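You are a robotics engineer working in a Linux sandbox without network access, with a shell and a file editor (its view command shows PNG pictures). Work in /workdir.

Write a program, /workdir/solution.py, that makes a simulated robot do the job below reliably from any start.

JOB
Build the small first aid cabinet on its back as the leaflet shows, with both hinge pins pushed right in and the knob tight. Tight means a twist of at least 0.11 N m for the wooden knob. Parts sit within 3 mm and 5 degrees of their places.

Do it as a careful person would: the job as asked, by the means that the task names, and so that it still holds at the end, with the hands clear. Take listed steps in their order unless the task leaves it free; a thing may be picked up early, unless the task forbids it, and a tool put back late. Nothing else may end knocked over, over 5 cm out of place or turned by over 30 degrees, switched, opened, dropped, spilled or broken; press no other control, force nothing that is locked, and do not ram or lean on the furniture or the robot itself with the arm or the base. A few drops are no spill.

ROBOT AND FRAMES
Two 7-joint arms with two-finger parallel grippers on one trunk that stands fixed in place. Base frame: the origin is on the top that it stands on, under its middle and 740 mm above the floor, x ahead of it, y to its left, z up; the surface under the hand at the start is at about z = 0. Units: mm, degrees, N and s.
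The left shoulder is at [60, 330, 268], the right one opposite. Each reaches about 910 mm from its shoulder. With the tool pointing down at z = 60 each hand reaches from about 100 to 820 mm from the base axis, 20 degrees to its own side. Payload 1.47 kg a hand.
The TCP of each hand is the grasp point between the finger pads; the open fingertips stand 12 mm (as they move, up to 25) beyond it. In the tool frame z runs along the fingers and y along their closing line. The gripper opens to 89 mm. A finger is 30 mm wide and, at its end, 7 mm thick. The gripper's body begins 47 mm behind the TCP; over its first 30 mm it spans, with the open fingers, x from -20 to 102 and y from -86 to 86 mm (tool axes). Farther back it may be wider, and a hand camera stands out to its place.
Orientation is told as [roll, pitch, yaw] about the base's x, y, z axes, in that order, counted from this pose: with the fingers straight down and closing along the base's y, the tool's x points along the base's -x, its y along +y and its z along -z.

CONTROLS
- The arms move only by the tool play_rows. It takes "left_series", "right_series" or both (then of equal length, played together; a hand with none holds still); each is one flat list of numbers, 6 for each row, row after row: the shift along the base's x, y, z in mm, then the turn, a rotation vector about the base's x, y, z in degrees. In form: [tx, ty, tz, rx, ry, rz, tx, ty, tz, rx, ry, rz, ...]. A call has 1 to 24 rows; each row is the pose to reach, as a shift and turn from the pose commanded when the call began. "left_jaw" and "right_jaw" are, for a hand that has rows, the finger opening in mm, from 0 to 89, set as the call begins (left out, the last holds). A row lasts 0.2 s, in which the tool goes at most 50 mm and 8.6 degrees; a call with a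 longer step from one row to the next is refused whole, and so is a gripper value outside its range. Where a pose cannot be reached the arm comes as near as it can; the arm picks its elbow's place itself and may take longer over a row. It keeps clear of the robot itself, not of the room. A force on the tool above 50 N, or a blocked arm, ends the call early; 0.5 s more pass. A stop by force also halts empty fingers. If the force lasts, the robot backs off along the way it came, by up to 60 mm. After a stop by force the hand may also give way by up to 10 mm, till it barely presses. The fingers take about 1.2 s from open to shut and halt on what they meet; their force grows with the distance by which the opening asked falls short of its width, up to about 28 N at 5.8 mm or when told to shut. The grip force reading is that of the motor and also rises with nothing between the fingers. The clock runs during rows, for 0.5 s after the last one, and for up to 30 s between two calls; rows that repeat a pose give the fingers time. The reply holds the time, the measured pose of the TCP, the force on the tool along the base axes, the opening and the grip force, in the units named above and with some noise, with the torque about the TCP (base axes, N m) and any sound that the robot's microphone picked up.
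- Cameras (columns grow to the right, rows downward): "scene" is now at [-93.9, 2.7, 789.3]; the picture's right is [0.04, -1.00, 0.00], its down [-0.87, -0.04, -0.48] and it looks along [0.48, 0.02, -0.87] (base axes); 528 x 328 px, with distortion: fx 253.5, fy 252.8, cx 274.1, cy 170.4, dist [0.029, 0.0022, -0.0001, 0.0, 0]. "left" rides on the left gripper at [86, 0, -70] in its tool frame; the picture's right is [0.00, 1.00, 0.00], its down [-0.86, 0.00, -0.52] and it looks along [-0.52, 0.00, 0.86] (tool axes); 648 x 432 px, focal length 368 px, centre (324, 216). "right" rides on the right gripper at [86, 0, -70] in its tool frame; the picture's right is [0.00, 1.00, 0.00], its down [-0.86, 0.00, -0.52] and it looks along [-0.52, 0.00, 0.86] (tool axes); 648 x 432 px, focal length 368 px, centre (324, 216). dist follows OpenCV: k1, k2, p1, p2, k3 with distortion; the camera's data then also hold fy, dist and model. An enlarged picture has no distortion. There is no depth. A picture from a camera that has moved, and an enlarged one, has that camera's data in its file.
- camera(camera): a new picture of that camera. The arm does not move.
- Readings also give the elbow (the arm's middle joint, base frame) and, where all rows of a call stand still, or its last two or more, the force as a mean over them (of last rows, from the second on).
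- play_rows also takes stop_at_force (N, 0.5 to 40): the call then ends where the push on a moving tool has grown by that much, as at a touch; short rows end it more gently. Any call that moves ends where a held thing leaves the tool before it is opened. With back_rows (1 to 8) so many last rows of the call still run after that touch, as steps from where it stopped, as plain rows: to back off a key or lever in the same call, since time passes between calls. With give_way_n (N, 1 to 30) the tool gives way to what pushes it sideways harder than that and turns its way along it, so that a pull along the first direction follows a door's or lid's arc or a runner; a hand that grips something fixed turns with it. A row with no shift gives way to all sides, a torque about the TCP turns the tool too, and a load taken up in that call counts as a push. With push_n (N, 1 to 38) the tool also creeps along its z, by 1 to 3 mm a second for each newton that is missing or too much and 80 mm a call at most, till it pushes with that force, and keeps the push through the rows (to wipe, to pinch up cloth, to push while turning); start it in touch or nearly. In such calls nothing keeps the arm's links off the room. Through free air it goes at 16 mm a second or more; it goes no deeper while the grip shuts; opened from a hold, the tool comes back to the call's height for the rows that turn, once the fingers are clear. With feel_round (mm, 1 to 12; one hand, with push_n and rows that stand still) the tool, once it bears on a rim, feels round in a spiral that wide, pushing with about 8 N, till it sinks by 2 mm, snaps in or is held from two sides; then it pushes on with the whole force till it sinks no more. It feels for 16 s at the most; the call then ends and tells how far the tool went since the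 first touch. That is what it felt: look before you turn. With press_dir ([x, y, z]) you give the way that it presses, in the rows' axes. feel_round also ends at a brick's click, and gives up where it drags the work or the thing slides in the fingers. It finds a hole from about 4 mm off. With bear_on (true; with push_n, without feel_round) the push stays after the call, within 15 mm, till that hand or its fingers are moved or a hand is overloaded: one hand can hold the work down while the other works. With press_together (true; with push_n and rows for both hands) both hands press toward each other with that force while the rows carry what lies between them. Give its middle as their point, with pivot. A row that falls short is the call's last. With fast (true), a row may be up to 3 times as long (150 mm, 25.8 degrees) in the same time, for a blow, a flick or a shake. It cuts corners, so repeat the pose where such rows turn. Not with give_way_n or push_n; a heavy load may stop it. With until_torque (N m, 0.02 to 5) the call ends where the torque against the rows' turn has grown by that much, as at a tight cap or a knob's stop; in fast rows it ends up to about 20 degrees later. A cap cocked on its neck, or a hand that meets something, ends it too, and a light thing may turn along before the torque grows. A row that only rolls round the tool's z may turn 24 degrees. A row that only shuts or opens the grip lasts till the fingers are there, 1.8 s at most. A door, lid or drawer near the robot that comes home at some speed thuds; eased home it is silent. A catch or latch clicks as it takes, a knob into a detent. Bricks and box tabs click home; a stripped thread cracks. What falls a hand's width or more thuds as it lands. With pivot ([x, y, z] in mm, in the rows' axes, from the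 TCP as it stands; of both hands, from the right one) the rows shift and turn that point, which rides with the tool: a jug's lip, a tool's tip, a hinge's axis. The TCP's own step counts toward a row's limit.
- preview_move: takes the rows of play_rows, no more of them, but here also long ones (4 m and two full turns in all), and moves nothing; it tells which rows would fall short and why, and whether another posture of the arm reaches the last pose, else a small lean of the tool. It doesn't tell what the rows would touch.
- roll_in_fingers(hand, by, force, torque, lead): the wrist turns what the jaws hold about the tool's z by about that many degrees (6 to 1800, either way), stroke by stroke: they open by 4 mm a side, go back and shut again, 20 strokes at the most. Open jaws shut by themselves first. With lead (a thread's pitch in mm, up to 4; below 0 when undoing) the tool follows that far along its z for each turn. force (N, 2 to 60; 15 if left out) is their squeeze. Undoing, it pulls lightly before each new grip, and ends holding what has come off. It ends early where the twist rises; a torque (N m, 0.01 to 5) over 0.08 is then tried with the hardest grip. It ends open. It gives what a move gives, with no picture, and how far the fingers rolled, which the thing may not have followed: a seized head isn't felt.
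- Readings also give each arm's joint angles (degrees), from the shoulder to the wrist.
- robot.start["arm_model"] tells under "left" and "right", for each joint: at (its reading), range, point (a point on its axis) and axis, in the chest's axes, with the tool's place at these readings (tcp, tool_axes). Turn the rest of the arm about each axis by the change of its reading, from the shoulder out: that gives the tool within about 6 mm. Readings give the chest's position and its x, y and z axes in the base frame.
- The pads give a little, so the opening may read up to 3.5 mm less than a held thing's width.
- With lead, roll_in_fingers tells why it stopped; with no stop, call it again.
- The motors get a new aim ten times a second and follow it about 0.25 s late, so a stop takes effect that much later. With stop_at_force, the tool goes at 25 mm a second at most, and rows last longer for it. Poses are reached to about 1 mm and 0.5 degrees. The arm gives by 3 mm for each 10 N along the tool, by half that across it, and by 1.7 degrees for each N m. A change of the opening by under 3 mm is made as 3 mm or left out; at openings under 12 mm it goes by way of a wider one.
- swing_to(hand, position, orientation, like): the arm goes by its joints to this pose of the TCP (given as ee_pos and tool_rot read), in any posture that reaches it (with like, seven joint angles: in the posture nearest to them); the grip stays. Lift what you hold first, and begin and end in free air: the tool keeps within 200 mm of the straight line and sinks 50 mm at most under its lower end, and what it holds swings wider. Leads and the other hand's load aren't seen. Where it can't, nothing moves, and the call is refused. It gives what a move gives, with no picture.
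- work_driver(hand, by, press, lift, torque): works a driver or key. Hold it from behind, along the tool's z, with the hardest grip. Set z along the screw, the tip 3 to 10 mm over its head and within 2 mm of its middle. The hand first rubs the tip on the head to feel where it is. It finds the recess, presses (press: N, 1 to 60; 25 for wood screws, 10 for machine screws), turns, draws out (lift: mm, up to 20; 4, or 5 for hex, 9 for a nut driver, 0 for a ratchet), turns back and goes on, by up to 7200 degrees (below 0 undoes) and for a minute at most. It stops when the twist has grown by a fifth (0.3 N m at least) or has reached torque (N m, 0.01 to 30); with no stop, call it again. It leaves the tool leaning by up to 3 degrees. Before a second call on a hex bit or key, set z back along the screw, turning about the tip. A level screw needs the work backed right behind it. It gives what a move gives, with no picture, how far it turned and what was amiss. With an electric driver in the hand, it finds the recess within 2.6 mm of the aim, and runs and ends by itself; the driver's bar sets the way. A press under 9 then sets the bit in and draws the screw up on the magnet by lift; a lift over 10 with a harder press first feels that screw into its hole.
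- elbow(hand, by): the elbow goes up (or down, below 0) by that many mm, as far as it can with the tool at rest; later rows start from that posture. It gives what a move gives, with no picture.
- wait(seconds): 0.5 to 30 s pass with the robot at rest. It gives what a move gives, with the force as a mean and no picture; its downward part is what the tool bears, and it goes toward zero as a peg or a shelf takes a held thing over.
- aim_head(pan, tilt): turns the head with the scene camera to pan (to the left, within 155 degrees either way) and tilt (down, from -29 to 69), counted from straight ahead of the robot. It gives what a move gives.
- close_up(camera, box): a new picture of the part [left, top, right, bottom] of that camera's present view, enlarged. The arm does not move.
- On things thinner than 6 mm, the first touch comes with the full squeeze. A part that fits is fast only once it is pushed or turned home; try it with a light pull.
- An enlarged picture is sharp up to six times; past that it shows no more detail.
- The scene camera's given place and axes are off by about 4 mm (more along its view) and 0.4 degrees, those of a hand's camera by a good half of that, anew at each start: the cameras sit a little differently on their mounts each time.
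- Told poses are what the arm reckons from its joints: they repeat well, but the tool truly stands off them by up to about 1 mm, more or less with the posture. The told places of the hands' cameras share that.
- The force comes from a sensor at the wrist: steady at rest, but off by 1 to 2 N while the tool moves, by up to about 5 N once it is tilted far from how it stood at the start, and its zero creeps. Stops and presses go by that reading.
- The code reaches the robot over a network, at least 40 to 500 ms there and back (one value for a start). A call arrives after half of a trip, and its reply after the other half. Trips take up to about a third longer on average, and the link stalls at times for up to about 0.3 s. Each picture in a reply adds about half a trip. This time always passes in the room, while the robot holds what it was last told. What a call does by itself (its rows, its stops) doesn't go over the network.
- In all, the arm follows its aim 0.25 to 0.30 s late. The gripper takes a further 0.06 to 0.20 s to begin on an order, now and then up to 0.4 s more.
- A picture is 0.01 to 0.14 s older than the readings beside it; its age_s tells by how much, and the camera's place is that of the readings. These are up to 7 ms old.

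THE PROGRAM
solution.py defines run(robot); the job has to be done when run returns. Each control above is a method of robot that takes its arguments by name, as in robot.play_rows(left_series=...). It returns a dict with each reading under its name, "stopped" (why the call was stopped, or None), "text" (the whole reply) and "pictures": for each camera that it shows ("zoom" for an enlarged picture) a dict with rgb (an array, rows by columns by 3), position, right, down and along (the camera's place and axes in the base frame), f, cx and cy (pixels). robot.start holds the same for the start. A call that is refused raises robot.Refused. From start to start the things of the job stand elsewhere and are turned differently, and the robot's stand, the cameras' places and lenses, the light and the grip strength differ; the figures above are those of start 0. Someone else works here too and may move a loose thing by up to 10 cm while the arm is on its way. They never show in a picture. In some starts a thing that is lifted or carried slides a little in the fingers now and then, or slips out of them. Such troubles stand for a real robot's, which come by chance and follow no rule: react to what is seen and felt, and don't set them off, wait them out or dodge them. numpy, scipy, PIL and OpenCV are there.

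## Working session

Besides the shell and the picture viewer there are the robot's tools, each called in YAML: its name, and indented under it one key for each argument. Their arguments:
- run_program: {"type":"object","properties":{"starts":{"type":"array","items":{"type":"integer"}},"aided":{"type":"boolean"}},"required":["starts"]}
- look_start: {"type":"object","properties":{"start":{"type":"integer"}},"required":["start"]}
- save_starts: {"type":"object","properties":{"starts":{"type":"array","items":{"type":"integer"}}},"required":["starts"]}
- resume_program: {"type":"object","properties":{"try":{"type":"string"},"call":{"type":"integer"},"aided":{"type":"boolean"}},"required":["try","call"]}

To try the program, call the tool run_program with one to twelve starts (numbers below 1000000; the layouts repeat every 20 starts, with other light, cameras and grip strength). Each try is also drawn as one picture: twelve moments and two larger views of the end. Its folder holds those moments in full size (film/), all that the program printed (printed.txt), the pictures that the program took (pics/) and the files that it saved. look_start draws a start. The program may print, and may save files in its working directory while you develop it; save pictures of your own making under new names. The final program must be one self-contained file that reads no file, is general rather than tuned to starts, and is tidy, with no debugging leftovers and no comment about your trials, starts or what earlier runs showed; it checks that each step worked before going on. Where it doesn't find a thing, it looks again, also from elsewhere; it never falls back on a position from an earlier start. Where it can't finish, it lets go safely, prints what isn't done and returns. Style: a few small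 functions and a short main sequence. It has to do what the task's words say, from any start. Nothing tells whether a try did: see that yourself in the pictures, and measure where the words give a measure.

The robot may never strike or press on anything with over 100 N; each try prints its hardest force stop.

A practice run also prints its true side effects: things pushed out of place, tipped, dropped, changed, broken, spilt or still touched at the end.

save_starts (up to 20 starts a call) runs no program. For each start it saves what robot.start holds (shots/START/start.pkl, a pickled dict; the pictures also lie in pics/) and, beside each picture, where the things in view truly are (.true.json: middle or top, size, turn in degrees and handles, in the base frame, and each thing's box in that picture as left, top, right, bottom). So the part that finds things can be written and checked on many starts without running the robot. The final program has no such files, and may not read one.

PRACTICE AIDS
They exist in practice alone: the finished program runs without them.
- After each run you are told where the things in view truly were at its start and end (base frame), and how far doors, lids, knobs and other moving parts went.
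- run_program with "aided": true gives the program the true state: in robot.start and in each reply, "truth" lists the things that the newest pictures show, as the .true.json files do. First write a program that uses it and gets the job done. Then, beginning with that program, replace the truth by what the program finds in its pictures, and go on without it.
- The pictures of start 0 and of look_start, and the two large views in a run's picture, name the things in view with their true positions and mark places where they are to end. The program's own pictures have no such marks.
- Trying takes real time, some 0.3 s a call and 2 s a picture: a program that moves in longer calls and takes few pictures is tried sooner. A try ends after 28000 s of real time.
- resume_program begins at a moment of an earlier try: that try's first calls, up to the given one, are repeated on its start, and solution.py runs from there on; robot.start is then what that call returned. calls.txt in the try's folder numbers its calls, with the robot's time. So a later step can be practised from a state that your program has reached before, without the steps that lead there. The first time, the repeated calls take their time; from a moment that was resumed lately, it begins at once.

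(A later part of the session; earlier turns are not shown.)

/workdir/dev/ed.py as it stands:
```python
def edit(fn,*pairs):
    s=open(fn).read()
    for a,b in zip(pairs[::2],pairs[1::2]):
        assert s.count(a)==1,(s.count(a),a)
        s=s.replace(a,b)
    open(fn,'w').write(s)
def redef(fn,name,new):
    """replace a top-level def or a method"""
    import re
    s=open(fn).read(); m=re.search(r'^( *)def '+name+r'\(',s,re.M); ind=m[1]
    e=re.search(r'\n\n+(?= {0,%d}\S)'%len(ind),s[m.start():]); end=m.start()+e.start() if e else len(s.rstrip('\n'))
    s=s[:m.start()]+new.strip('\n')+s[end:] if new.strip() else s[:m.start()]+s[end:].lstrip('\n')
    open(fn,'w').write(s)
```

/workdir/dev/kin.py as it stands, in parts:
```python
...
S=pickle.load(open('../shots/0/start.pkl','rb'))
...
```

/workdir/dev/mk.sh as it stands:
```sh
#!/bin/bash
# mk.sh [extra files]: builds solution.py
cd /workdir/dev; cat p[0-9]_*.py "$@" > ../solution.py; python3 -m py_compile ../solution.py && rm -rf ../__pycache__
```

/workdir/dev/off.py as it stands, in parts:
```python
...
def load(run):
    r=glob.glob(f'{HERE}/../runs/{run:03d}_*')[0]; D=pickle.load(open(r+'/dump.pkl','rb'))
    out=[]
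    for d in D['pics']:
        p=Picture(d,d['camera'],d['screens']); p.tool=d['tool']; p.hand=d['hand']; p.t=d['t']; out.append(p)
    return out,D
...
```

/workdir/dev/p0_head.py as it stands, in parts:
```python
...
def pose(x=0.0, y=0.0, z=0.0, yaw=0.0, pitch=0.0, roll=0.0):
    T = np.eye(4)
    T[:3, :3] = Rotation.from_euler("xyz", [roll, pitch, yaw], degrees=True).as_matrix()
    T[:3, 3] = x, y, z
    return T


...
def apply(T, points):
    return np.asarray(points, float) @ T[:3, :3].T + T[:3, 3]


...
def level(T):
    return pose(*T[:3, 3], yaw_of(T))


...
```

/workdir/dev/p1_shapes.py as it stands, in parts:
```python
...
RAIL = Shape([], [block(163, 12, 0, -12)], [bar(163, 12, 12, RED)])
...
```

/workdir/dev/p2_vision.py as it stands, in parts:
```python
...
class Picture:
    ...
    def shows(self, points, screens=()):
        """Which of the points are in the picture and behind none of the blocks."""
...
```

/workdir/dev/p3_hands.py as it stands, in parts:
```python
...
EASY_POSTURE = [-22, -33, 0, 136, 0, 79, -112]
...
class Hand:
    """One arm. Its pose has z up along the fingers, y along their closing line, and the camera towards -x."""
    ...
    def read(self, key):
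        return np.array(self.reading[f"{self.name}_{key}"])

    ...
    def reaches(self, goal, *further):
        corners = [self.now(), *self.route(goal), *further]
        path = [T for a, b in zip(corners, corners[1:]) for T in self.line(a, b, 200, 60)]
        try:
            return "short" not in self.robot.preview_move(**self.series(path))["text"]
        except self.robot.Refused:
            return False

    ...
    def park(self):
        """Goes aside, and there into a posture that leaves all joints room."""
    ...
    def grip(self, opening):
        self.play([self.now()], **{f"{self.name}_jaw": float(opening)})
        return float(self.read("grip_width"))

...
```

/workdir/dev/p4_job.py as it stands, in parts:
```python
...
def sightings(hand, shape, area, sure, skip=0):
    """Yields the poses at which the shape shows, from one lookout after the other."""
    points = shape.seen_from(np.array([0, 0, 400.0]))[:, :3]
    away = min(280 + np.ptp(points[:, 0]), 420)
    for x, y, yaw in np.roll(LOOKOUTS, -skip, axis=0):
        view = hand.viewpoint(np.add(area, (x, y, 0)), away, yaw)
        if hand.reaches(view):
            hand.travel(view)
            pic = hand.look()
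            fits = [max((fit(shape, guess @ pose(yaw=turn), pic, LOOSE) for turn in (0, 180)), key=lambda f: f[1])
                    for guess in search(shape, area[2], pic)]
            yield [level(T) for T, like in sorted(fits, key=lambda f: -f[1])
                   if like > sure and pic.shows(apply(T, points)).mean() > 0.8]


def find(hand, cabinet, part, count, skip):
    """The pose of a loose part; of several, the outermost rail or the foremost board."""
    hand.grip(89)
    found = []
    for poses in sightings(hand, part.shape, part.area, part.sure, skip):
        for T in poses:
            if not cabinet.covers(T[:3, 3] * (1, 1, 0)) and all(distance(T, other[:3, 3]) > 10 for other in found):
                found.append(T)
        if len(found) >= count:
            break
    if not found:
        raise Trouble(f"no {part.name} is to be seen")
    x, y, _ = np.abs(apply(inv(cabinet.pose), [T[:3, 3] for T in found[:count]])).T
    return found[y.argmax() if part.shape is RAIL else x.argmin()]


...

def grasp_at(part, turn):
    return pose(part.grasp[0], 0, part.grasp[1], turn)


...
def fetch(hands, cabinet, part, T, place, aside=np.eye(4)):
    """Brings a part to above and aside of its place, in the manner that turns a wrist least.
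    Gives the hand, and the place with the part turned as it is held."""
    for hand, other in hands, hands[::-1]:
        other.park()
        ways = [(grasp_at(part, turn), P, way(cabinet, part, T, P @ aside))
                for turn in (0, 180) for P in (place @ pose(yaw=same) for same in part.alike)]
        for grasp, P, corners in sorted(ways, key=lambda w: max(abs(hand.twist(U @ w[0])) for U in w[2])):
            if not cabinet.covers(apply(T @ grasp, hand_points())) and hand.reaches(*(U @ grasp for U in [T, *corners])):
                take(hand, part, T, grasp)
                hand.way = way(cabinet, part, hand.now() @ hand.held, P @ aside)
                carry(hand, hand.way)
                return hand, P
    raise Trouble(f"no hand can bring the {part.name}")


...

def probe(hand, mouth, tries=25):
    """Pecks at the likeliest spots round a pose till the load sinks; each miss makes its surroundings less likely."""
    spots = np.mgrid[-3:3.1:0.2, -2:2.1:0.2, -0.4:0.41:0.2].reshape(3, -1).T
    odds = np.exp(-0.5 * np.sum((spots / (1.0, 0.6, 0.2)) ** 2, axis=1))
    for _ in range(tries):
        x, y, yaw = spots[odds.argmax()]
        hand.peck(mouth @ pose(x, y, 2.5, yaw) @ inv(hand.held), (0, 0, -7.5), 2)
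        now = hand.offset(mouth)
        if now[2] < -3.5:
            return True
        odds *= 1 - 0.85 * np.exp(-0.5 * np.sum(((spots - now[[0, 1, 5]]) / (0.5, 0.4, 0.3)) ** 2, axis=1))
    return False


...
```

```bash
cd /workdir/dev; W=330 ./lg 31 11 645 670 | grep -v "cand"; echo; W=170 ./lg 31 5 975 1060 | grep -v "cand\|offset" | head -40; grep -h PROBE ../runs/031_*/log.txt | cut -c1-70
```

```text
 646.0 r n=4 goal [326.31 -42.68 131. 0. 0.1 -94.8] err [-0.08 -0.02 0.6 -0. -0. -0.] F [-0.2 -0.4 0.8] M [0.06 -0.02 -0.01] w 60.1 q7 -19.4 
 646.0 PIC 89 right [326.3 -42.6 131.6 0. 0.1 -94.8]
 646.0 FIT refit joined pic 89 moved [-0.68 -0.52 0.71 0.05 -0.02 -0.06] like 0.85 -> [385.37 -47.5 12.13 0.05 -0.02 -94.83]
 646.0 FIT check DIVIDER pic 89 moved [-0. 0.86 0.06 -0. 0.03 -0.2] like 0.00 -> [386.22 -47.58 61.49 -0. 0.03 -95.03]
 646.0 LIKE DIVIDER 89 0.85
 647.5 r n=2 goal [326.3 -42.6 190. 0. 0.1 -94.8] err [0.35 0.63 0.4 -0. 0.2 0.] F [-0.2 -0.5 0.7] M [0.08 -0.02 -0.01] w 60.1 q7 -16.5 
 650.4 r n=11 goal [330. -440. 300. 0. 0. -90.] err [-0.3 -1. -0.4 -0. -0.1 -0.2] F [-0.3 -0.2 1.] M [0.02 -0.04 -0.02] w 60.1 q7 -56.8 
 651.7 r n=3 goal [330. -440. 300. 0. 0. -90.] err [0. 0.5 -0.2 0. -0.3 0.3] F [-0.5 -0.3 1.] M [0.04 -0.07 0.] w 60.1 q7 -57.2 
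 651.7 >> find right rail
 656.8 r n=1 {'right_jaw': 89.0} goal [330. -439.5 300.3 0.2 0. -90.] err [0.1 -0.1 -0.1 0. -0. 0.] F [-0.5 -0.6 0.9] M [0.1 -0.07 -0.01] w 88.8 q7 -111.2 
 660.1 r n=12 goal [190.39 -0.2 328.48 -0. 21. -90.] err [0.45 -0.39 -0.34 -0.06 -0.3 -0.09] F [-0.4 -0.1 0.6] M [-0.01 -0.02 -0.03] w 88.8 q7 -65.9 
 661.4 r n=3 goal [190.39 -0.2 328.48 0. 21. -90.] err [0.48 0.31 0.42 0. 0.5 0.] F [-0.2 -0.3 1.] M [-0.01 0.01 -0.03] w 88.8 q7 -66.2 
 661.4 PIC 90 right [190.7 -0.8 328.7 0. 21.5 -90.]
 661.4 PREVIEW 10 right hand would fall short: row 4 (row 4: joint 2, 4 at its end (1 is at the shoulder); short by 39.0 mm and 0.0 degrees; another posture of the arm reaches the last pose)
 661.4 no reach right [162.24 -207.63 26.48 0. 0. -108.06]
 661.4 PREVIEW 10 right hand would fall short: row 4 (row 4: joint 2, 4 at its end (1 is at the shoulder); short by 39.0 mm and 0.0 degrees; another posture of the arm reaches the last pose)
 661.4 no reach right [162.24 -207.63 26.48 0. 0. -108.06]
 661.4 PREVIEW 15 right hand would fall short: row 5, 6, 7, 8 (row 5: the arm would meet the robot's body; short by 10.0 mm and 48.0 degrees; another posture of the arm reaches the last pose)
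 661.4 no reach right [162.24 -207.63 26.48 0. 0. 71.94]
 661.4 PREVIEW 12 right hand would fall short: row 5, 6, 7, 8 (row 5: the arm would meet the robot's body; short by 10.0 mm and 48.0 degrees; another posture of the arm reaches the last pose)
 661.4 no reach right [162.24 -207.63 26.48 0. 0. 71.94]
 666.3 r n=12 goal [330. -440. 300. 0. 0. -90.] err [0.3 -0.5 -0.1 -0.4 0.1 0.3] F [-0.4 0. 0.9] M [0. -0.05 -0.01] w 88.8 q7 -111.3 
 667.6 r n=3 goal [330. -440. 300. 0. 0. -90.] err [-0.6 0.7 -0.2 0.2 -0.1 -0.3] F [-0.5 -0.4 0.7] M [0.06 -0.07 -0.01] w 88.8 q7 -110.6 
 667.6 PREVIEW 12 left hand would fall short: row 5, 6, 7, 8 (row 5: the arm would meet the other arm; short by 70.0 mm and 2.0 degrees; another posture of the arm reaches the last pose)
 667.6 no reach left [162.24 -207.63 26.48 0. 0. 71.94]
 667.6 PREVIEW 12 left hand would fall short: row 5, 6, 7, 8 (row 5: the arm would meet the other arm; short by 70.0 mm and 2.0 degrees; another posture of the arm reaches the last pose)
 667.6 no reach left [162.24 -207.63 26.48 0. 0. 71.94]
 667.6 PREVIEW 12 left hand would fall short: row 5, 6, 7 (row 5: the arm would meet the other arm; short by 32.0 mm and 8.0 degrees; another posture of the arm reaches the last pose)
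 667.6 no reach left [162.24 -207.63 26.48 0. 0. -108.06]
 667.6 PREVIEW 15 left hand would fall short: row 5, 6, 7 (row 5: the arm would meet the other arm; short by 32.0 mm and 8.0 degrees; another posture of the arm reaches the last pose)
 667.6 no reach left [162.24 -207.63 26.48 0. 0. -108.06]
 667.6 TROUBLE no hand can bring the rail

 975.1 r n=10 touch=2 goal [383.84 11.48 99.1 0. -0.2 -179.48] err [-0.35 -0.12 5. 0. -0. 0.28] F [0.6 0.8 1.7] M [-0.08 0.02 0.04] w 12.0 q7 7.8 STOP7 by as much as was 
 977.5 r n=10 touch=2 goal [382.84 11.67 99.1 0. -0.2 -179.68] err [0.75 0.06 5.1 -0. -0. -0.02] F [0.6 0.9 1.7] M [-0.14 0.12 0.02] w 12.0 q7 8.5 STOP8 by as much as was
 979.8 r n=10 touch=2 goal [385.43 12.49 99.1 0. -0.2 -179.48] err [-0.76 -0.3 5.3 0.1 0.09 -0.22] F [0.5 0.9 1.6] M [-0.1 0.07 0.03] w 12.0 q7 8.5 STOP7 by as much as wa
 982.2 r n=10 touch=2 goal [383.24 11.27 99.1 0. -0.2 -179.68] err [0.36 0.27 4.9 -0.1 0.1 -0.02] F [0.8 0.6 1.7] M [-0.12 0.19 0.03] w 12.0 q7 8.3 STOP8 by as much as wa
 984.5 r n=10 touch=2 goal [385.84 11.29 99.1 0. -0.2 -179.48] err [0.65 -0.51 4.9 -0.1 0.1 -0.02] F [0.9 1.1 1.6] M [-0.13 0.1 0.03] w 12.0 q7 8.1 STOP7 by as much as wa
 984.5 PROBE right rail False 25 [-1.19 -0.14 -0.02]
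 986.2 r n=4 touch=15 goal [385.2 11.8 114.1 -0.1 -0.1 -179.5] err [0.01 0.6 0.3 0. -0. 0.1] F [0.9 0.9 0.9] M [-0.14 0.12 0.01] w 12.0 q7 8.6 
 987.6 r n=3 goal [384.26 11.86 117.7 0. -0.3 -179.66] err [-0.05 -0.44 -0.6 -0.2 -0.3 -0.24] F [0.7 0.9 1.] M [-0.14 0.09 0.02] w 12.0 q7 9.3 
 988.6 r n=1 {'right_jaw': 0.0} goal [384.3 12.3 117.1 -0.2 -0.6 -179.9] err [0. 0.1 0. -0. 0. -0.1] F [0.7 1. 1.] M [-0.16 0.09 0.02] w 12.0 q7 9.3 
 988.6 PIC 103 right [384.3 12.2 117.1 -0.2 -0.6 180.]
 988.6 INHAND rail 103 [-0.2 -0.7 -4.9] tilt 1
 988.6 FIT refit joined pic 103 moved [-0.02 -0.24 -1.14 -0.03 0.02 -0.06] like 0.39 -> [382.85 79.69 9.76 -0.03 0.02 -89.54]
 990.5 r n=3 goal [383.76 7.7 117.1 0. -0.2 -179.54] err [-0.04 -0.2 -0.1 0.4 -0. 0.14] F [0.6 1. 1.] M [-0.14 0.09 0.02] w 12.0 q7 8.8 
 993.3 r n=12 touch=2 goal [383.8 7.9 98.1 0.4 -0.2 -179.4] err [-0.78 0.25 6. -0. 0.1 -0.] F [1. 1. 1.9] M [-0.14 0.14 0.03] w 12.0 q7 8.1 STOP10 by as much as was asked
 995.7 r n=10 touch=2 goal [383.73 11.7 99.1 0. -0.2 -179.54] err [0.15 0.6 5. -0.3 0.09 0.24] F [0.7 1.1 1.7] M [-0.14 0.1 0.02] w 12.0 q7 8.1 STOP7 by as much as was as
 998.0 r n=10 touch=2 goal [383.93 11.9 99.1 0. -0.2 -179.54] err [0.14 -0.6 5.1 0.2 0.09 -0.26] F [0.8 0.9 1.8] M [-0.14 0.13 0.02] w 12.0 q7 9.0 STOP7 by as much as was
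 1000.2 r n=10 touch=2 goal [384.13 11.7 99.1 0. -0.2 -179.54] err [0.25 0.4 5.4 -0.1 -0.11 0.14] F [0.8 0.4 1.5] M [-0.1 0.08 0.01] w 12.0 q7 8.4 STOP7 by as much as was
 1002.5 r n=10 touch=2 goal [383.13 11.89 99.1 0. -0.2 -179.54] err [0.14 -0.31 5. -0.1 -0.01 0.14] F [1. 0.6 1.7] M [-0.08 0.08 0.03] w 12.0 q7 8.5 STOP7 by as much as w
 1004.9 r n=10 touch=2 goal [384.53 11.9 99.1 0. -0.2 -179.54] err [-0.06 -0.4 4.9 -0.1 -0. 0.04] F [0.4 0.8 1.8] M [-0.11 0.06 0.03] w 12.0 q7 8.6 STOP8 by as much as wa
 1007.3 r n=10 touch=2 goal [382.73 11.49 99.1 0. -0.2 -179.54] err [-0.15 -0.01 4.9 0.4 -0.01 -0.16] F [0.5 0.8 1.4] M [-0.11 0.07 0.03] w 12.0 q7 9.2 STOP8 by as much a
 1009.5 r n=9 touch=2 goal [384.73 11.5 99.1 0. -0.2 -179.54] err [0.05 0.1 5.1 -0.2 -0. 0.04] F [0.9 0.8 1.5] M [-0.1 0.11 0.02] w 12.0 q7 8.6 STOP7 by as much as was as
 1011.8 r n=10 touch=2 goal [383.73 11.9 99.1 0. -0.2 -179.54] err [0.15 0.4 5. -0.1 0.09 0.24] F [0.9 0.6 1.4] M [-0.09 0.14 0.02] w 12.0 q7 8.5 STOP7 by as much as was 
 1014.1 r n=10 touch=2 goal [382.33 11.68 99.1 0. -0.2 -179.54] err [0.05 -0.22 5.1 0.3 -0.01 -0.36] F [0.7 0.6 1.4] M [-0.11 0.08 0.02] w 12.0 q7 9.5 STOP7 by as much as
 1016.4 r n=10 touch=2 goal [383.93 11.9 99.1 0. -0.2 -179.54] err [0.24 -0.2 5. -0.2 -0. 0.04] F [0.6 0.8 1.5] M [-0.13 0.07 0.03] w 12.0 q7 8.8 STOP7 by as much as was 
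 1018.8 r n=10 touch=2 goal [385.33 11.91 99.1 0. -0.2 -179.54] err [0.44 -0.29 4.9 -0.2 -0.01 0.14] F [0.5 0.8 1.3] M [-0.12 0.06 0.03] w 12.0 q7 8.7 STOP8 by as much as
 1021.1 r n=10 touch=2 goal [384.54 10.9 99.1 0. -0.2 -179.54] err [-0.24 0.9 4.5 0.3 -0.01 -0.16] F [0.5 0.8 1.7] M [-0.14 0.08 0.05] w 12.0 q7 9.0 STOP7 by as much as w
 1023.6 r n=10 touch=2 goal [382.33 11.28 99.1 0. -0.2 -179.54] err [-0.45 -0.21 5. -0.2 0.1 -0.06] F [0.8 0.6 1.3] M [-0.09 0.1 0.02] w 12.0 q7 9.0 STOP8 by as much as w
 1026.0 r n=10 touch=2 goal [384.54 10.9 99.1 0. -0.2 -179.54] err [0.15 -0.8 5.1 0.3 -0. 0.04] F [0.7 0.6 1.3] M [-0.1 0.05 0.02] w 12.0 q7 9.1 STOP8 by as much as was a
 1028.3 r n=10 touch=2 goal [385.53 11.51 99.1 0. -0.2 -179.54] err [0.65 0.11 5.3 -0.2 -0.21 0.24] F [0.6 0.3 2.] M [-0.1 0.03 0.01] w 12.0 q7 8.6 STOP7 by as much as wa
 1030.6 r n=10 touch=2 goal [383.14 10.69 99.1 0. -0.2 -179.54] err [-0.44 0.4 4.7 0.2 -0.21 -0.26] F [0.6 0.6 1.3] M [-0.07 0.06 0.03] w 12.0 q7 9.3 STOP7 by as much as 
 1032.8 r n=10 touch=2 goal [382.54 10.89 99.1 0. -0.2 -179.54] err [0.16 0.59 5.1 -0.3 0.29 0.24] F [0.9 0.7 1.3] M [-0.1 0.14 0.01] w 12.0 q7 8.7 STOP7 by as much as wa
 1035.2 r n=10 touch=2 goal [382.33 12.28 99.1 0. -0.2 -179.54] err [-0.46 -0.71 5. 0.1 0.09 -0.36] F [0.8 0.6 1.3] M [-0.08 0.12 0.03] w 12.0 q7 9.8 STOP8 by as much as 
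 1037.4 r n=9 touch=2 goal [381.93 11.48 99.1 0. -0.2 -179.54] err [-0.05 -0.12 5.4 0. -0.2 0.04] F [0.8 0.4 2.] M [-0.11 0.04 0.] w 12.0 q7 9.4 STOP7 by as much as was a
 1039.8 r n=10 touch=2 goal [384.34 10.7 99.1 0. -0.2 -179.54] err [0.26 0.7 4.5 0. -0. 0.14] F [0.8 0.4 1.4] M [-0.12 0.14 0.02] w 12.0 q7 9.1 STOP8 by as much as was as
 1042.1 r n=10 touch=2 goal [385.53 11.71 99.1 0. -0.2 -179.54] err [0.34 -0.79 4.9 0. -0. 0.14] F [0.9 0.7 1.5] M [-0.12 0.09 0.02] w 12.0 q7 9.3 STOP7 by as much as was
 1044.4 r n=10 touch=2 goal [385.53 11.51 99.1 0. -0.2 -179.54] err [0.55 0.21 5. 0. -0. 0.04] F [0.8 0.7 1.6] M [-0.08 0.07 0.03] w 12.0 q7 9.3 STOP7 by as much as was a
 1046.8 r n=10 touch=2 goal [382.33 12.28 99.1 0. -0.2 -179.54] err [-0.35 0.59 4.9 0. -0. 0.04] F [1. 1. 1.5] M [-0.13 0.13 0.02] w 12.0 q7 9.5 STOP7 by as much as was a
 1049.1 r n=10 touch=2 goal [384.14 10.9 99.1 0. -0.2 -179.74] err [0.25 -0.7 5. -0.1 -0. -0.36] F [0.7 0.7 1.5] M [-0.1 0.17 0.01] w 12.0 q7 9.9 STOP7 by as much as was 
 1051.4 r n=10 touch=2 goal [384.14 10.9 99.1 0. -0.2 -179.74] err [-0.05 0.1 4.9 0.3 -0. 0.14] F [0.9 0.6 1.5] M [-0.08 0.19 0.02] w 12.0 q7 9.6 STOP7 by as much as was 
 1051.4 PROBE right rail False 25 [-0.46 0.98 -0.06]
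  145.8 PROBE left plain side True 1 [-0.12  0.25  0.09]
  240.5 PROBE left hinge side True 13 [-1.15 -0.74 -0.17]
  323.4 PROBE left end board True 4 [-1.15  0.1  -0.3 ]
  396.3 PROBE left end board True 4 [-0.94 -0.07  0.22]
  461.1 PROBE left shelf True 2 [ 0.48  0.3  -0.24]
  544.1 PROBE left shelf True 3 [-0.77  0.43 -0.11]
  636.4 PROBE right divider True 3 [-0.27 -0.06 -0.03]
  172.2 PROBE left plain side True 6 [ 0.25 -0.15  0.11]
  263.7 PROBE left hinge side True 8 [-0.61  0.02 -0.13]
  343.0 PROBE left end board True 1 [-0.12 -0.3  -0.11]
  410.6 PROBE left end board True 1 [0.23 0.07 0.22]
  477.1 PROBE left shelf True 1 [-0.06  0.04 -0.05]
  566.1 PROBE left shelf True 3 [-0.13  0.31 -0.03]
  656.9 PROBE right divider True 1 [ 0.37 -0.2  -0.27]
  734.2 PROBE right rail True 3 [ 0.6   0.52 -0.1 ]
  814.3 PROBE right rail True 5 [-1.01 -0.15  0.1 ]
  984.5 PROBE right rail False 25 [-1.19 -0.14 -0.02]
 1051.4 PROBE right rail False 25 [-0.46  0.98 -0.06]
 1222.4 PROBE right rail False 25 [-1.82  0.04  0.11]
 1236.8 PROBE right rail True 2 [1.24 0.29 0.16]
 1634.8 PROBE right knob True 1 [-0.87 -0.49 -0.19]
```

```bash
cd /workdir/dev; W=150 ./lg 31 5 1400 1830 | grep -E "offset|>>|LIKE|ROLL|TROU|STOP|check" | tail -62 | cut -c1-130
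```

```text
 1400.8 offset hinge pin [28.04 -0.03 -0.07 -0. 0.2 0.25] feed
 1402.9 offset hinge pin [23.81 0.44 -0.17 -0.1 0.2 0.25] feed
 1405.0 offset hinge pin [17.99 0.11 -0.07 -0. 0.2 0.25] feed
 1407.2 offset hinge pin [13.66 -0.05 -0.07 -0. 0.2 0.26] feed
 1418.1 offset None [19.57 -0.31 -0.42 0.1 0. 0.14] feed
 1419.8 offset None [13.85 0.22 -0.27 0.1 0.1 0.14] feed
 1421.9 offset None [8.74 -0.33 -0.27 0.1 0.1 0.14] feed
 1424.0 offset None [3.43 0.51 -0.57 0.1 0.1 0.14] feed
 1426.1 offset None [-0.41 -0.09 -0.22 0. 0. 0.14] feed
 1427.9 r n=4 touch=3.5 goal [286.67 -173.2 103.2 0. 0. -89.5] err [4.5 0.39 0.3 0.1 0.1 -0.] F [1.3 1.5 0.6] M [-0.23 0.2 0.01] w
 1427.9 offset None [-0.22 0.35 0.13 0.1 0.1 0.15] feed
 1432.7 >> check right hinge pin
 1436.2 FIT check PIN pic 130 moved [-0.1 0.87 -0.66 -0. -0.01 -0.24] like 0.56 -> [288.67 -147.73 82.76 0. -0.01 -90.11]
 1436.2 LIKE PIN 130 0.73
 1441.6 >> find right hinge pin
 1446.6 >> take right hinge pin
 1514.8 offset hinge pin [43.33 0.05 0.01 0.1 0. 0.11] feed
 1516.4 offset hinge pin [38.94 0.05 0.51 0.1 0. 0.11] feed
 1518.6 offset hinge pin [34. 0.07 0.11 0.1 0. 0.11] feed
 1520.7 offset hinge pin [28.37 0.18 0.21 0.1 0. 0.11] feed
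 1522.8 offset hinge pin [24.06 0.39 -0.09 0.1 0. 0.11] feed
 1524.9 offset hinge pin [18.62 0.59 -0.09 0.1 0. 0.11] feed
 1527.1 offset hinge pin [13.7 0.08 0.41 0.1 0. 0.1] feed
 1543.9 offset None [18.42 -0.1 -0.18 -0.1 -0.3 -0.08] feed
 1545.5 offset None [13.52 -0.05 -0.23 -0.1 -0.4 -0.08] feed
 1547.6 offset None [8.68 0.3 -0.38 -0.1 -0.3 -0.08] feed
 1549.7 offset None [3.06 -0.05 -0.58 -0.1 -0.3 -0.08] feed
 1552.5 r n=4 touch=3.5 goal [285.45 159.8 103. 0.1 0.3 -89.5] err [-1.6 -0.24 0.09 -0. 0.2 0.1] F [1.5 2.6 0.4] M [-0.25 0.21 0.0
 1552.5 offset None [-0.25 0.13 -0.58 -0.1 -0.5 0.02] feed
 1554.5 offset None [0.98 0.74 0.16 -0.1 -0.8 0.02] feed
 1559.8 >> check right hinge pin
 1563.3 FIT check PIN pic 146 moved [-0.17 -0.77 0.14 -0. 0. -0.06] like 0.79 -> [284.98 129.72 83.56 -0. 0. 90.83]
 1563.3 LIKE PIN 146 0.98
 1570.3 >> find right knob
 1581.0 >> take right knob
 1625.8 >> insert right
 1626.8 offset knob [0.7 -3.89 15.95 -0. 0.3 0.21] touch_down
 1628.8 offset knob [0.13 -0.1 16.15 -0.1 -0.2 0.11] touch_down
 1631.8 offset knob [0.04 0.5 0.45 -0.1 -0.2 0.11] touch_down
 1634.8 offset knob [-0.87 -0.49 -5.5 -0.1 0.1 -0.19] probe
 1634.8 offset knob [-0.87 -0.49 0.5 -0.1 0.1 -0.19] insert
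 1636.2 r n=2 touch=8 goal [452.9 -8.7 131. 0.1 0.2 -179.5] err [-1.22 -0.08 4.3 -0. 0.2 0.1] F [0.5 1. 0.4] M [-0.27 0.22 0.01] w
 1636.2 offset knob [0.36 -0.4 0.3 -0.1 -0.1 -0.09] insert
 1700.3 ROLL None [454.7, -9.7, 132.2] 44.5 ['fingers rolled: 1010.0']
 1769.5 ROLL None [453.8, -7.3, 129.2] 44.0 ['fingers rolled: 1020.0']
 1799.5 ROLL the twist at the wrist rose to the torque asked for [454.5, -9.4, 128.1] 44.5 ['fingers rolled: 122.0']
 1799.5 offset None [0.75 -1.26 -0.9 -0.04 0.09 42.61] fit_knob
 1803.0 >> check right knob
 1805.8 FIT check KNOB pic 150 moved [-0.05 -0.15 -0.62 0. 0.01 -0.] like 0.86 -> [453.5 -9.56 118.8 0. 0.01 0.7]
 1805.8 LIKE KNOB 150 0.95
```

```bash
cd /workdir/dev; W=150 ./lg 31 5 853 880 | grep -E "cand|PIC|>>" ; W=150 ./lg 31 5 1054 1240 | grep -E "cand|FIT|INHAND|>>"| head -30; python3 - <<'E'
from kin import *
print(S['arm_model']['right']['range'])
for s in range(20):
    t={}
    for f in glob.glob(f'/workdir/shots/{s}/pics/*.true.json'):
        d=json.load(open(f)); d=d['things'] if isinstance(d,dict) else d
        for x in d: t[x['name'],tuple(x['centre'])]=x
    o=[]
    for (n,c),x in t.items():
        if n=='guard rail':
            r=np.hypot(c[0]-60,abs(c[1])-330)
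            if r<230: o.append(('rail',c[:2],x['yaw']+90,round(r)))
        if n=='divider': o.append(('div',c[:2],x['yaw']))
    print(s,o)
E
```

```text
 866.5 PIC 99 right [385.6 10.8 391.4 -0.1 21. -90.]
 866.5 cand joined 99 0.96 [383.57 -6.51 -89.53]
 866.5 cand joined 99 0.81 [383.58 -6.49 90.48]
 866.5 cand joined 99 0.56 [384.5 -89.95 -89.37]
 866.5 >> find right rail
 879.2 PIC 100 right [206.9 -21.6 327.7 -0.1 21. -179.9]
 879.2 cand RAIL 100 0.94 [197.03 -44.02 -83.18]
 879.2 cand RAIL 100 0.94 [197.03 -44.02 96.82]
 879.2 cand RAIL 100 0.89 [393.03 14.87 -179.69]
 879.2 cand RAIL 100 0.89 [393.03 14.87 0.31]
 879.2 cand RAIL 100 0.89 [387.29 115.09 1.16]
 879.2 cand RAIL 100 0.89 [387.29 115.09 -178.84]
 879.2 cand RAIL 100 0.58 [380.08 215.7 -1.3]
 879.2 cand RAIL 100 0.58 [380.08 215.7 178.7]
 879.2 >> take right rail
 1097.2 cand joined 104 0.89 [383.54 -6.31 -89.44]
 1097.2 cand joined 104 0.74 [383.56 -6.31 90.57]
 1107.5 cand joined 105 0.80 [383.94 -6.75 -89.51]
 1107.5 cand joined 105 0.69 [383.98 -6.74 90.47]
 1107.5 >> find right rail
 1119.8 cand RAIL 106 0.94 [197.9 -45.09 -83.13]
 1119.8 cand RAIL 106 0.94 [197.9 -45.09 96.87]
 1119.8 >> take right rail
 1126.9 FIT straddle RAIL pic 107 moved [2.29 -0.1 -0.15 -0. -0. 0.2] like 0.71 -> [198.07 -47.38 11.83 -0. -0. -82.93]
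 1156.3 >> insert right
 1157.3 INHAND rail 108 [-2.4 -0.4 -5.8] tilt 0
 1157.3 FIT refit joined pic 108 moved [-0.35 -0.12 0.16 -0.02 0.07 -0.] like 0.89 -> [383.82 -6.41 11.58 -0.02 0.07 -89.51]
 1226.5 INHAND rail 109 [-2.4 0. -5.6] tilt 1
 1226.5 FIT refit joined pic 109 moved [0.42 -0.02 0.04 -0.04 0.09 0.06] like 0.88 -> [383.8 -6.83 11.46 -0.04 0.09 -89.46]
[[-175.0, 175.0], [-116.0, 118.0], [-175.0, 175.0], [-3.0, 181.0], [-175.0, 175.0], [-95.0, 178.0], [-175.0, 175.0]]
0 [('div', (341.0, -396.0), 6.0)]
1 [('div', (329.0, -496.0), 13.0), ('rail', (154.0, -185.0), 89.0, 173)]
2 [('div', (286.0, -448.0), 21.0)]
3 [('div', (361.0, -428.0), 5.0)]
4 [('div', (303.0, -513.0), -3.0), ('rail', (188.0, -230.0), 88.0, 162)]
5 [('div', (360.0, -489.0), -13.0)]
6 [('div', (355.0, -398.0), 13.0), ('rail', (177.0, 169.0), 101.0, 199), ('rail', (186.0, -141.0), 86.0, 227)]
7 [('div', (350.0, -406.0), 3.0)]
8 [('div', (374.0, -434.0), 0.0)]
9 [('div', (367.0, -418.0), -13.0)]
10 [('div', (355.0, -451.0), -28.0), ('rail', (191.0, 158.0), 84.0, 216)]
11 [('div', (241.0, -483.0), 12.0), ('rail', (162.0, -207.0), 72.0, 160)]
12 [('div', (344.0, -404.0), 14.0)]
13 [('div', (347.0, -571.0), -35.0), ('rail', (196.0, -194.0), 88.0, 192)]
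14 [('div', (313.0, -399.0), 4.0)]
15 [('div', (318.0, -431.0), -7.0)]
16 [('div', (323.0, -438.0), 0.0)]
17 [('div', (261.0, -555.0), -35.0), ('rail', (174.0, -205.0), 81.0, 169)]
18 [('div', (321.0, -445.0), -21.0), ('rail', (162.0, 142.0), 109.0, 214)]
19 [('div', (320.0, -449.0), -5.0), ('rail', (126.0, -178.0), 93.0, 166)]
```

```bash
cd /workdir/dev; W=170 ./lg 31 5 845 925 | grep -vE "cand" | head -48
```

```text
 846.7 r n=3 goal [226.55 -44.01 83.33 12.01 -0. -83.3] err [0.03 0.5 0.69 0.09 0.02 0.1] F [0.4 1. 0.9] M [-0.16 0.09 -0.01] w 21.6 q7 -76.8 
 850.0 r n=12 touch=6 goal [238.26 -42.67 30.3 12.1 -0. -83.2] err [-0.1 -0.33 -0.34 -0. 0.02 0.1] F [0.5 1. 0.8] M [-0.16 0.08 -0.01] w 21.6 q7 -83.2 
 853.3 r n=11 touch=6 goal [188.34 -48.39 29.9 12.1 0. -83.1] err [-0.28 0.1 -0.02 0. -0.02 -0.1] F [0.4 1. 0.9] M [-0.15 0.09 -0.01] w 21.6 q7 -74.7 
 853.3 TROUBLE the rail had to be drawn clear of the cabinet
 855.4 r n=5 goal [188.4 -48.1 190. 12.1 0. -83.2] err [0.33 -0.61 0.23 -0. 0.12 0.08] F [0.4 1. 0.6] M [-0.15 0.07 -0.02] w 21.6 q7 -70.3 
 858.5 r n=11 goal [330. -440. 300. 0. 0. -90.] err [0.8 0.2 -0.3 -0.3 0.1 -0.1] F [0.6 0.6 1.] M [-0.1 0.08 0.02] w 21.6 q7 -114.3 
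 859.9 r n=3 goal [330. -440. 300. 0. 0. -90.] err [-0.6 0.3 0.6 0.3 -0.1 -0.1] F [0.2 0.6 0.9] M [-0.11 0.04 0.02] w 21.6 q7 -114.2 
 864.2 r n=12 goal [385.52 10.28 391.76 -0. 21. -90.] err [0.54 -0.32 -0.07 -0.1 0. 0.] F [0.5 1.2 0.7] M [-0.22 0.07 0.04] w 21.6 q7 -65.5 
 866.5 r n=3 goal [385.52 10.28 391.76 0. 21. -90.] err [-0.35 0.08 -0.52 -0.1 0. 0.] F [0.6 1.1 0.5] M [-0.2 0.09 0.05] w 21.6 q7 -65.4 
 866.5 PIC 99 right [385.6 10.8 391.4 -0.1 21. -90.]
 866.5 >> find right rail
 874.0 r n=1 {'right_jaw': 89.0} goal [385.6 10.8 391.4 -0.1 21. -90.] err [0.04 0. -0.09 0. 0. 0.] F [0.8 1.2 0.7] M [-0.21 0.11 0.06] w 88.8 q7 -65.4 
 877.7 r n=13 goal [207.36 -21.88 327.63 0. 21. -180.] err [-0.48 -0.08 0. -0.06 0.1 -0.09] F [0.5 0.9 0.7] M [-0.13 0.1 -0.03] w 88.8 q7 22.2 
 879.2 r n=3 goal [207.36 -21.88 327.63 0. 21. -180.] err [0.4 -0.28 0.23 -0.14 -0. 0.09] F [0.2 1.2 0.8] M [-0.17 0.06 -0.05] w 88.8 q7 22.1 
 879.2 PIC 100 right [206.9 -21.6 327.7 -0.1 21. -179.9]
 879.2 >> take right rail
 884.6 r n=15 goal [194.66 -24.16 190. 0. 0. -83.18] err [0.14 0.03 0. 0.4 -0.3 -0.02] F [0.1 0.3 1.] M [-0.06 0.03 0.02] w 88.8 q7 -63.6 
 886.4 r n=5 goal [194.66 -24.16 91.48 0. 0. -83.18] err [0.56 -0.73 0.32 -0.1 0.1 -0.12] F [0.4 0.5 0.9] M [-0.07 0.07 0.02] w 88.8 q7 -65.9 
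 888.5 r n=1 {'right_jaw': 22.0} goal [194. -24.8 91.8 -0.1 0.1 -83.3] err [-0.2 0.02 -0. 0.1 0.1 0.] F [0.5 0.6 0.9] M [-0.09 0.07 0.02] w 22.4 q7 -65.9 
 888.5 PIC 101 right [194. -24.6 91.8 0. 0.2 -83.3]
 888.5 FIT straddle RAIL pic 101 moved [0.58 -0.57 -0.1 -0. -0.01 -0.11] like 0.94 -> [196.53 -44.67 11.88 -0. -0.01 -83.29]
 890.3 r n=3 goal [196.53 -44.66 81.38 -0. -0.01 -83.29] err [-0.03 0.27 0.22 -0.1 -0.2 0.09] F [0.3 0.5 1.] M [-0.09 0.05 0.02] w 22.4 q7 -68.1 
 893.6 r n=12 touch=6 goal [196.8 -44.6 26.6 -0.1 -0.2 -83.2] err [-0.31 0.84 -0.4 -0.1 0. -0.] F [0.4 0.5 1.] M [-0.08 0.07 0.02] w 22.4 q7 -70.4 
 895.2 r n=1 {'right_jaw': 0.0} goal [197.6 -44.2 26.2 -0.2 -0.2 -83.2] err [0. -0. 0.1 0.1 -0. 0.] F [0.3 0.6 1.3] M [-0.11 0.04 0.01] w 12.0 q7 -70.4 
 899.9 r n=17 touch=15 goal [197.58 -44.2 117.32 0. -0.2 -83.2] err [0.25 -0.41 -0.22 -0.1 -0. 0.] F [0.5 0.7 0.8] M [-0.11 0.07 0.01] w 12.0 q7 -67.3 
 906.3 r n=23 touch=4 goal [255.22 72.19 117.31 -0. -0.2 -89.15] err [-0.41 0.28 -0.31 0. 0.3 0.15] F [0.5 0.5 1.] M [-0.08 0.07 0.02] w 12.0 q7 -56.1 
 907.5 r n=2 touch=4 goal [257.86 77.49 117.32 0. -0.2 -89.42] err [-0.01 -0.36 -0.12 -0.1 -0.2 -0.18] F [0.3 0.4 1.] M [-0.05 0.04 0.02] w 12.0 q7 -55.4 
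 913.6 r n=22 touch=4 goal [382.86 78.75 117.32 0. -0.2 -89.42] err [0.65 0.24 0.08 0.3 0.1 0.02] F [0.3 0.3 0.6] M [-0.06 0.06 0.02] w 12.0 q7 -67.0 
 917.8 r n=17 touch=4 goal [383.2 78.41 117.32 0. -0.2 -179.42] err [-0.2 -0.09 0.08 0.1 -0.2 0.22] F [0.6 0.7 0.9] M [-0.1 0.09 0.01] w 12.0 q7 14.6 
 921.6 r n=13 touch=4 goal [383.88 10.42 117.32 0. -0.2 -179.42] err [-0.22 -0.18 0.38 -0. -0.1 -0.18] F [0.5 0.5 1.] M [-0.07 0.06 0.02] w 12.0 q7 8.0 
 921.6 >> insert right
 922.6 r n=1 {'right_jaw': 0.0} goal [384.1 10.6 117.7 0. -0.3 -179.6] err [-0.1 0. 0. 0. -0. 0.] F [0.5 0.5 0.9] M [-0.07 0.07 0.02] w 12.0 q7 8.0 
 922.6 PIC 102 right [384.2 10.6 117.7 0. -0.3 -179.6]
 922.6 INHAND rail 102 [-0.2 -0.4 -5.3] tilt 0
 922.6 FIT refit joined pic 102 moved [-1.26 0.24 -1.19 -0.01 0.01 -0.06] like 0.40 -> [383.08 79.67 9.71 -0.01 0.01 -89.48]
 922.6 offset rail [-0.13 -2.92 14.38 -0. -0.1 -0.12] touch_down
 924.5 r n=3 goal [384.07 7.68 117.7 0. -0.2 -179.48] err [0.16 -0.62 -0.1 -0. -0.1 -0.12] F [0.6 0.6 1.] M [-0.08 0.08 0.02] w 12.0 q7 7.8 
 924.5 offset rail [0.19 -0.62 14.28 -0. -0.1 -0.12] touch_down
```

```bash
cd /workdir/dev; grep -h "cand joined" ../runs/030_*/log.txt | awk '{print $5}' | sort -n | tr '\n' ' ' | cut -c1-600; cat > x4.py <<'E'

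def run(robot):
    np.set_printoptions(precision=1,suppress=True,linewidth=200)
    L,R=Hand(robot,'left'),Hand(robot,'right'); L.park(); R.park(); out=open('log.txt','w')
    rails=[pose(x,y,26.5,a) for x,y,a in [(154,-185,89),(188,-230,88),(162,-207,72),(174,-205,81),(126,-178,93),(196,-194,88)]]
    pins=[pose(x,y,33,a)@pose(30) for x,y,a in [(190,-396,-111),(202,-409,-84),(191,-365,-118),(211,-413,-87),(175,-409,-86),(181,-414,-97)]]
    for q3 in (0,25,-25,50,-50):
        like=list(EASY_POSTURE); like[2]=q3; like[0]-=q3*1.1; like[4]=q3*.5
        R.reading=robot.swing_to(hand='right',position=[330,-440,300],orientation=[0,0,-90],like=like)
        print(R.read('joint angles'),R.read('elbow'),file=out)
        for G in rails+pins:
            s=''
            for lean in (0,5,10,15,20,25,30):
                s+=' '+''.join('.Y'[R.reaches(G@pose(pitch=lean)@pose(yaw=t),pose(z=90)@G@pose(pitch=lean)@pose(yaw=t))] for t in (0,180))
            print('  ',G[:2,3],round(np.hypot(*(G[:2,3]-R.shoulder))),s,file=out)
E
./mk.sh x4.py
```

```text
0.55 0.57 0.57 0.58 0.58 0.58 0.58 0.58 0.59 0.59 0.60 0.61 0.61 0.61 0.61 0.61 0.61 0.62 0.62 0.62 0.63 0.63 0.63 0.64 0.64 0.64 0.64 0.64 0.64 0.64 0.65 0.65 0.66 0.66 0.67 0.67 0.68 0.68 0.68 0.69 0.69 0.69 0.70 0.70 0.70 0.71 0.75 0.76 0.76 0.76 0.83 0.83 0.99 0.99 1.00 1.00 1.00 1.00 1.00 1.00 1.00 1.00 1.00 1.00 1.00 1.00 1.00 1.00 1.00 1.00 1.00 1.00 1.00 1.00 1.00 1.00 1.00 1.00 1.00 1.00 1.00 1.00 
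```

run_program:
  starts: [11]
  aided: true

```text
start 11: the program ran to its end; ended at 166 s after 850 calls; force stops 0; side effects: none; picture: runs/032_start11/film.png
truly, at the start (base frame, mm): cabinet back panel middle [386.0, -49.0, 6.0], turned -95.0 degrees; hinge side middle [337.0, 201.0, 47.0], turned -167.0 degrees; plain side middle [348.0, 152.0, 41.0], turned -167.0 degrees; end board middle [300.0, 367.0, 46.0], turned -77.0 degrees; grooved shelf middle [319.0, 281.0, 42.0], turned -77.0 degrees; end board middle [310.0, 324.0, 46.0], turned -77.0 degrees; grooved shelf middle [329.0, 238.0, 42.0], turned -77.0 degrees; divider middle [241.0, -483.0, 30.0], turned 12.0 degrees; guard rail middle [191.0, 9.0, 6.0], turned 19.0 degrees; guard rail middle [162.0, -207.0, 6.0], turned -18.0 degrees; guard rail middle [250.0, -52.0, 6.0], turned 1.0 degrees; glazed cabinet door middle [366.0, -327.0, 30.0], turned 178.0 degrees; wooden knob middle [365.0, -497.0, 15.0], turned -84.0 degrees; leaflet middle [629.0, -80.0, 133.0], turned -90.0 degrees; door rest middle [366.0, -334.0, 9.0], turned -2.0 degrees; board stand middle [324.0, 259.0, 15.0], turned -77.0 degrees
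truly, at the end (base frame, mm): cabinet back panel middle [386.0, -49.0, 6.0], turned -95.0 degrees; hinge side middle [337.0, 201.0, 47.0], turned -167.0 degrees; plain side middle [348.0, 152.0, 41.0], turned -167.0 degrees; end board middle [300.0, 367.0, 46.0], turned -77.0 degrees; grooved shelf middle [319.0, 281.0, 42.0], turned -77.0 degrees; end board middle [310.0, 324.0, 46.0], turned -77.0 degrees; grooved shelf middle [329.0, 238.0, 42.0], turned -77.0 degrees; divider middle [241.0, -483.0, 30.0], turned 12.0 degrees; guard rail middle [191.0, 9.0, 6.0], turned 19.0 degrees; guard rail middle [162.0, -207.0, 6.0], turned -18.0 degrees; guard rail middle [250.0, -52.0, 6.0], turned 1.0 degrees; glazed cabinet door middle [366.0, -327.0, 30.0], turned 178.0 degrees; hinge pin middle [104.0, -513.0, 13.0], turned -78.0 degrees; hinge pin middle [148.0, -503.0, 13.0], turned -78.0 degrees; wooden knob middle [365.0, -497.0, 15.0], turned -84.0 degrees; red knob middle [305.0, 465.0, 16.0], turned -90.0 degrees
```

```bash
cd /workdir; cat runs/032_start11/log.txt
```

```text
[ -19.7  -37.2   -1.8  137.7   -1.2   79.5 -110.8] [ -68.  -286.   533.1]
   [ 154. -185.] 173  .. .. YY YY YY YY YY
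   [ 188. -230.] 162  .. .. YY YY YY YY YY
   [ 162. -207.] 160  .. .. .Y YY YY YY YY
   [ 174. -205.] 169  .. .. YY YY YY YY YY
   [ 126. -178.] 166  .. .. .Y .Y .Y .Y .Y
   [ 196. -194.] 192  YY YY YY YY YY YY YY
   [ 179.2 -424. ] 152  .. .. .. Y. Y. Y. Y.
   [ 205.1 -438.8] 181  YY YY YY YY YY YY YY
   [ 176.9 -391.5] 132  .. .. .. .. .. .. ..
   [ 212.6 -443. ] 190  YY YY YY YY YY YY YY
   [ 177.1 -438.9] 160  .. Y. YY YY YY YY YY
   [ 177.3 -443.8] 163  .. Y. Y. Y. Y. Y. Y.
[ -43.   -38.8   15.4  137.4    9.6   80.5 -122.3] [ -36.1 -220.9  528. ]
   [ 154. -185.] 173  .. .. YY YY YY YY YY
   [ 188. -230.] 162  .. .. YY YY YY YY YY
   [ 162. -207.] 160  .. .. .Y YY YY YY YY
   [ 174. -205.] 169  .. .. YY YY YY YY YY
   [ 126. -178.] 166  .. .. .Y .Y .Y .Y .Y
   [ 196. -194.] 192  Y. YY YY YY YY YY YY
   [ 179.2 -424. ] 152  .. .. .. Y. Y. Y. Y.
   [ 205.1 -438.8] 181  Y. YY YY YY YY YY YY
   [ 176.9 -391.5] 132  .. .. .. .. .. .. ..
   [ 212.6 -443. ] 190  YY YY YY YY YY YY YY
   [ 177.1 -438.9] 160  .. Y. YY YY YY YY YY
   [ 177.3 -443.8] 163  .. Y. Y. Y. Y. Y. Y.
[  3.4 -39.8 -18.7 137.3 -11.9  81.1 -99.5] [ -87.9 -355.9  525.1]
   [ 154. -185.] 173  .. .Y YY YY YY YY YY
   [ 188. -230.] 162  .. .Y YY YY YY YY YY
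   [ 162. -207.] 160  .. .Y .Y YY YY YY YY
   [ 174. -205.] 169  .. .Y YY YY YY YY YY
   [ 126. -178.] 166  .. .Y .Y .Y .Y .Y .Y
   [ 196. -194.] 192  YY YY YY YY YY YY YY
   [ 179.2 -424. ] 152  .. .. .. Y. Y. Y. Y.
   [ 205.1 -438.8] 181  YY YY YY YY YY YY YY
   [ 176.9 -391.5] 132  .. .. .. .. .. .. ..
   [ 212.6 -443. ] 190  YY YY YY YY YY YY YY
   [ 177.1 -438.9] 160  .. YY YY YY YY YY YY
   [ 177.3 -443.8] 163  .. Y. Y. Y. Y. Y. Y.
[ -61.5  -43.5   27.8  136.8   18.9   83.5 -132.9] [   0.9 -171.2  512.1]
   [ 154. -185.] 173  .. .. YY YY YY YY YY
   [ 188. -230.] 162  .. .. .Y YY YY YY YY
   [ 162. -207.] 160  .. .. .Y YY YY YY YY
   [ 174. -205.] 169  .. .. YY YY YY YY YY
   [ 126. -178.] 166  .. .. .Y .Y .Y .Y .Y
   [ 196. -194.] 192  Y. YY YY YY YY YY YY
   [ 179.2 -424. ] 152  .. .. .. Y. Y. Y. Y.
   [ 205.1 -438.8] 181  Y. YY YY YY YY YY YY
   [ 176.9 -391.5] 132  .. .. .. .. .. .. ..
   [ 212.6 -443. ] 190  Y. YY YY YY YY YY YY
   [ 177.1 -438.9] 160  .. Y. YY YY YY YY YY
   [ 177.3 -443.8] 163  .. Y. Y. Y. Y. Y. Y.
[ 18.6 -44.2 -28.9 136.9 -19.6  83.7 -90.6] [ -94.1 -408.9  510.1]
   [ 154. -185.] 173  .. .Y YY YY YY YY YY
   [ 188. -230.] 162  .. .Y .Y YY YY YY YY
   [ 162. -207.] 160  .. .Y .Y YY YY YY YY
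   [ 174. -205.] 169  .. .Y YY YY YY YY YY
   [ 126. -178.] 166  .. .Y .Y .Y .Y .Y .Y
   [ 196. -194.] 192  YY YY YY YY YY YY YY
   [ 179.2 -424. ] 152  .. .. .. Y. Y. Y. Y.
   [ 205.1 -438.8] 181  YY YY YY YY YY YY YY
   [ 176.9 -391.5] 132  .. .. .. .. .. .. ..
   [ 212.6 -443. ] 190  YY YY YY YY YY YY YY
   [ 177.1 -438.9] 160  .. YY YY YY YY YY YY
   [ 177.3 -443.8] 163  .. Y. Y. Y. Y. Y. Y.
```

```bash
cd /workdir/dev; python3 - <<'E'
from ed import *
f='p4_job.py'
redef(f,'grasp_at','''
def grasp_at(part, turn, lean=0):
    """The hand's pose from the part's. It leans about the fingertips, which on a rail must keep off the table."""
    rise = 15 * np.sin(np.radians(abs(lean))) * (part.shape is RAIL)
    return pose(part.grasp[0], 0, part.grasp[1] - 25 + rise, pitch=lean) @ pose(z=25, yaw=turn)
''')
edit(f,'''    for hand, other in hands, hands[::-1]:
        other.park()
        ways = [(grasp_at(part, turn), P,''','''    for (hand, other), lean in itertools.product((hands, hands[::-1]), (0, 10, -10, 16, -16)):
        other.park()
        ways = [(grasp_at(part, turn, lean), P,''',
'''    away = min(280 + np.ptp(points[:, 0]), 420)
''','''    away = min(280 + np.ptp(points[:, 0]), 420)
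    hand.grip(89)
''','''    hand.grip(89)
    found = []
''','''    found = []
''',
'''            yield [level(T) for T, like in sorted(fits, key=lambda f: -f[1])
                   if like > sure and pic.shows(apply(T, points)).mean() > 0.8]
''','''            fits.sort(key=lambda f: -f[1])
            yield [level(T) for T, like in fits
                   if like > max(sure, 0.8 * fits[0][1]) and pic.shows(apply(T, points)).mean() > 0.8]
''','def probe(hand, mouth, tries=25):','def probe(hand, mouth, tries=35):')
E
./mk.sh devtools.py
```

```text
(no output)
```

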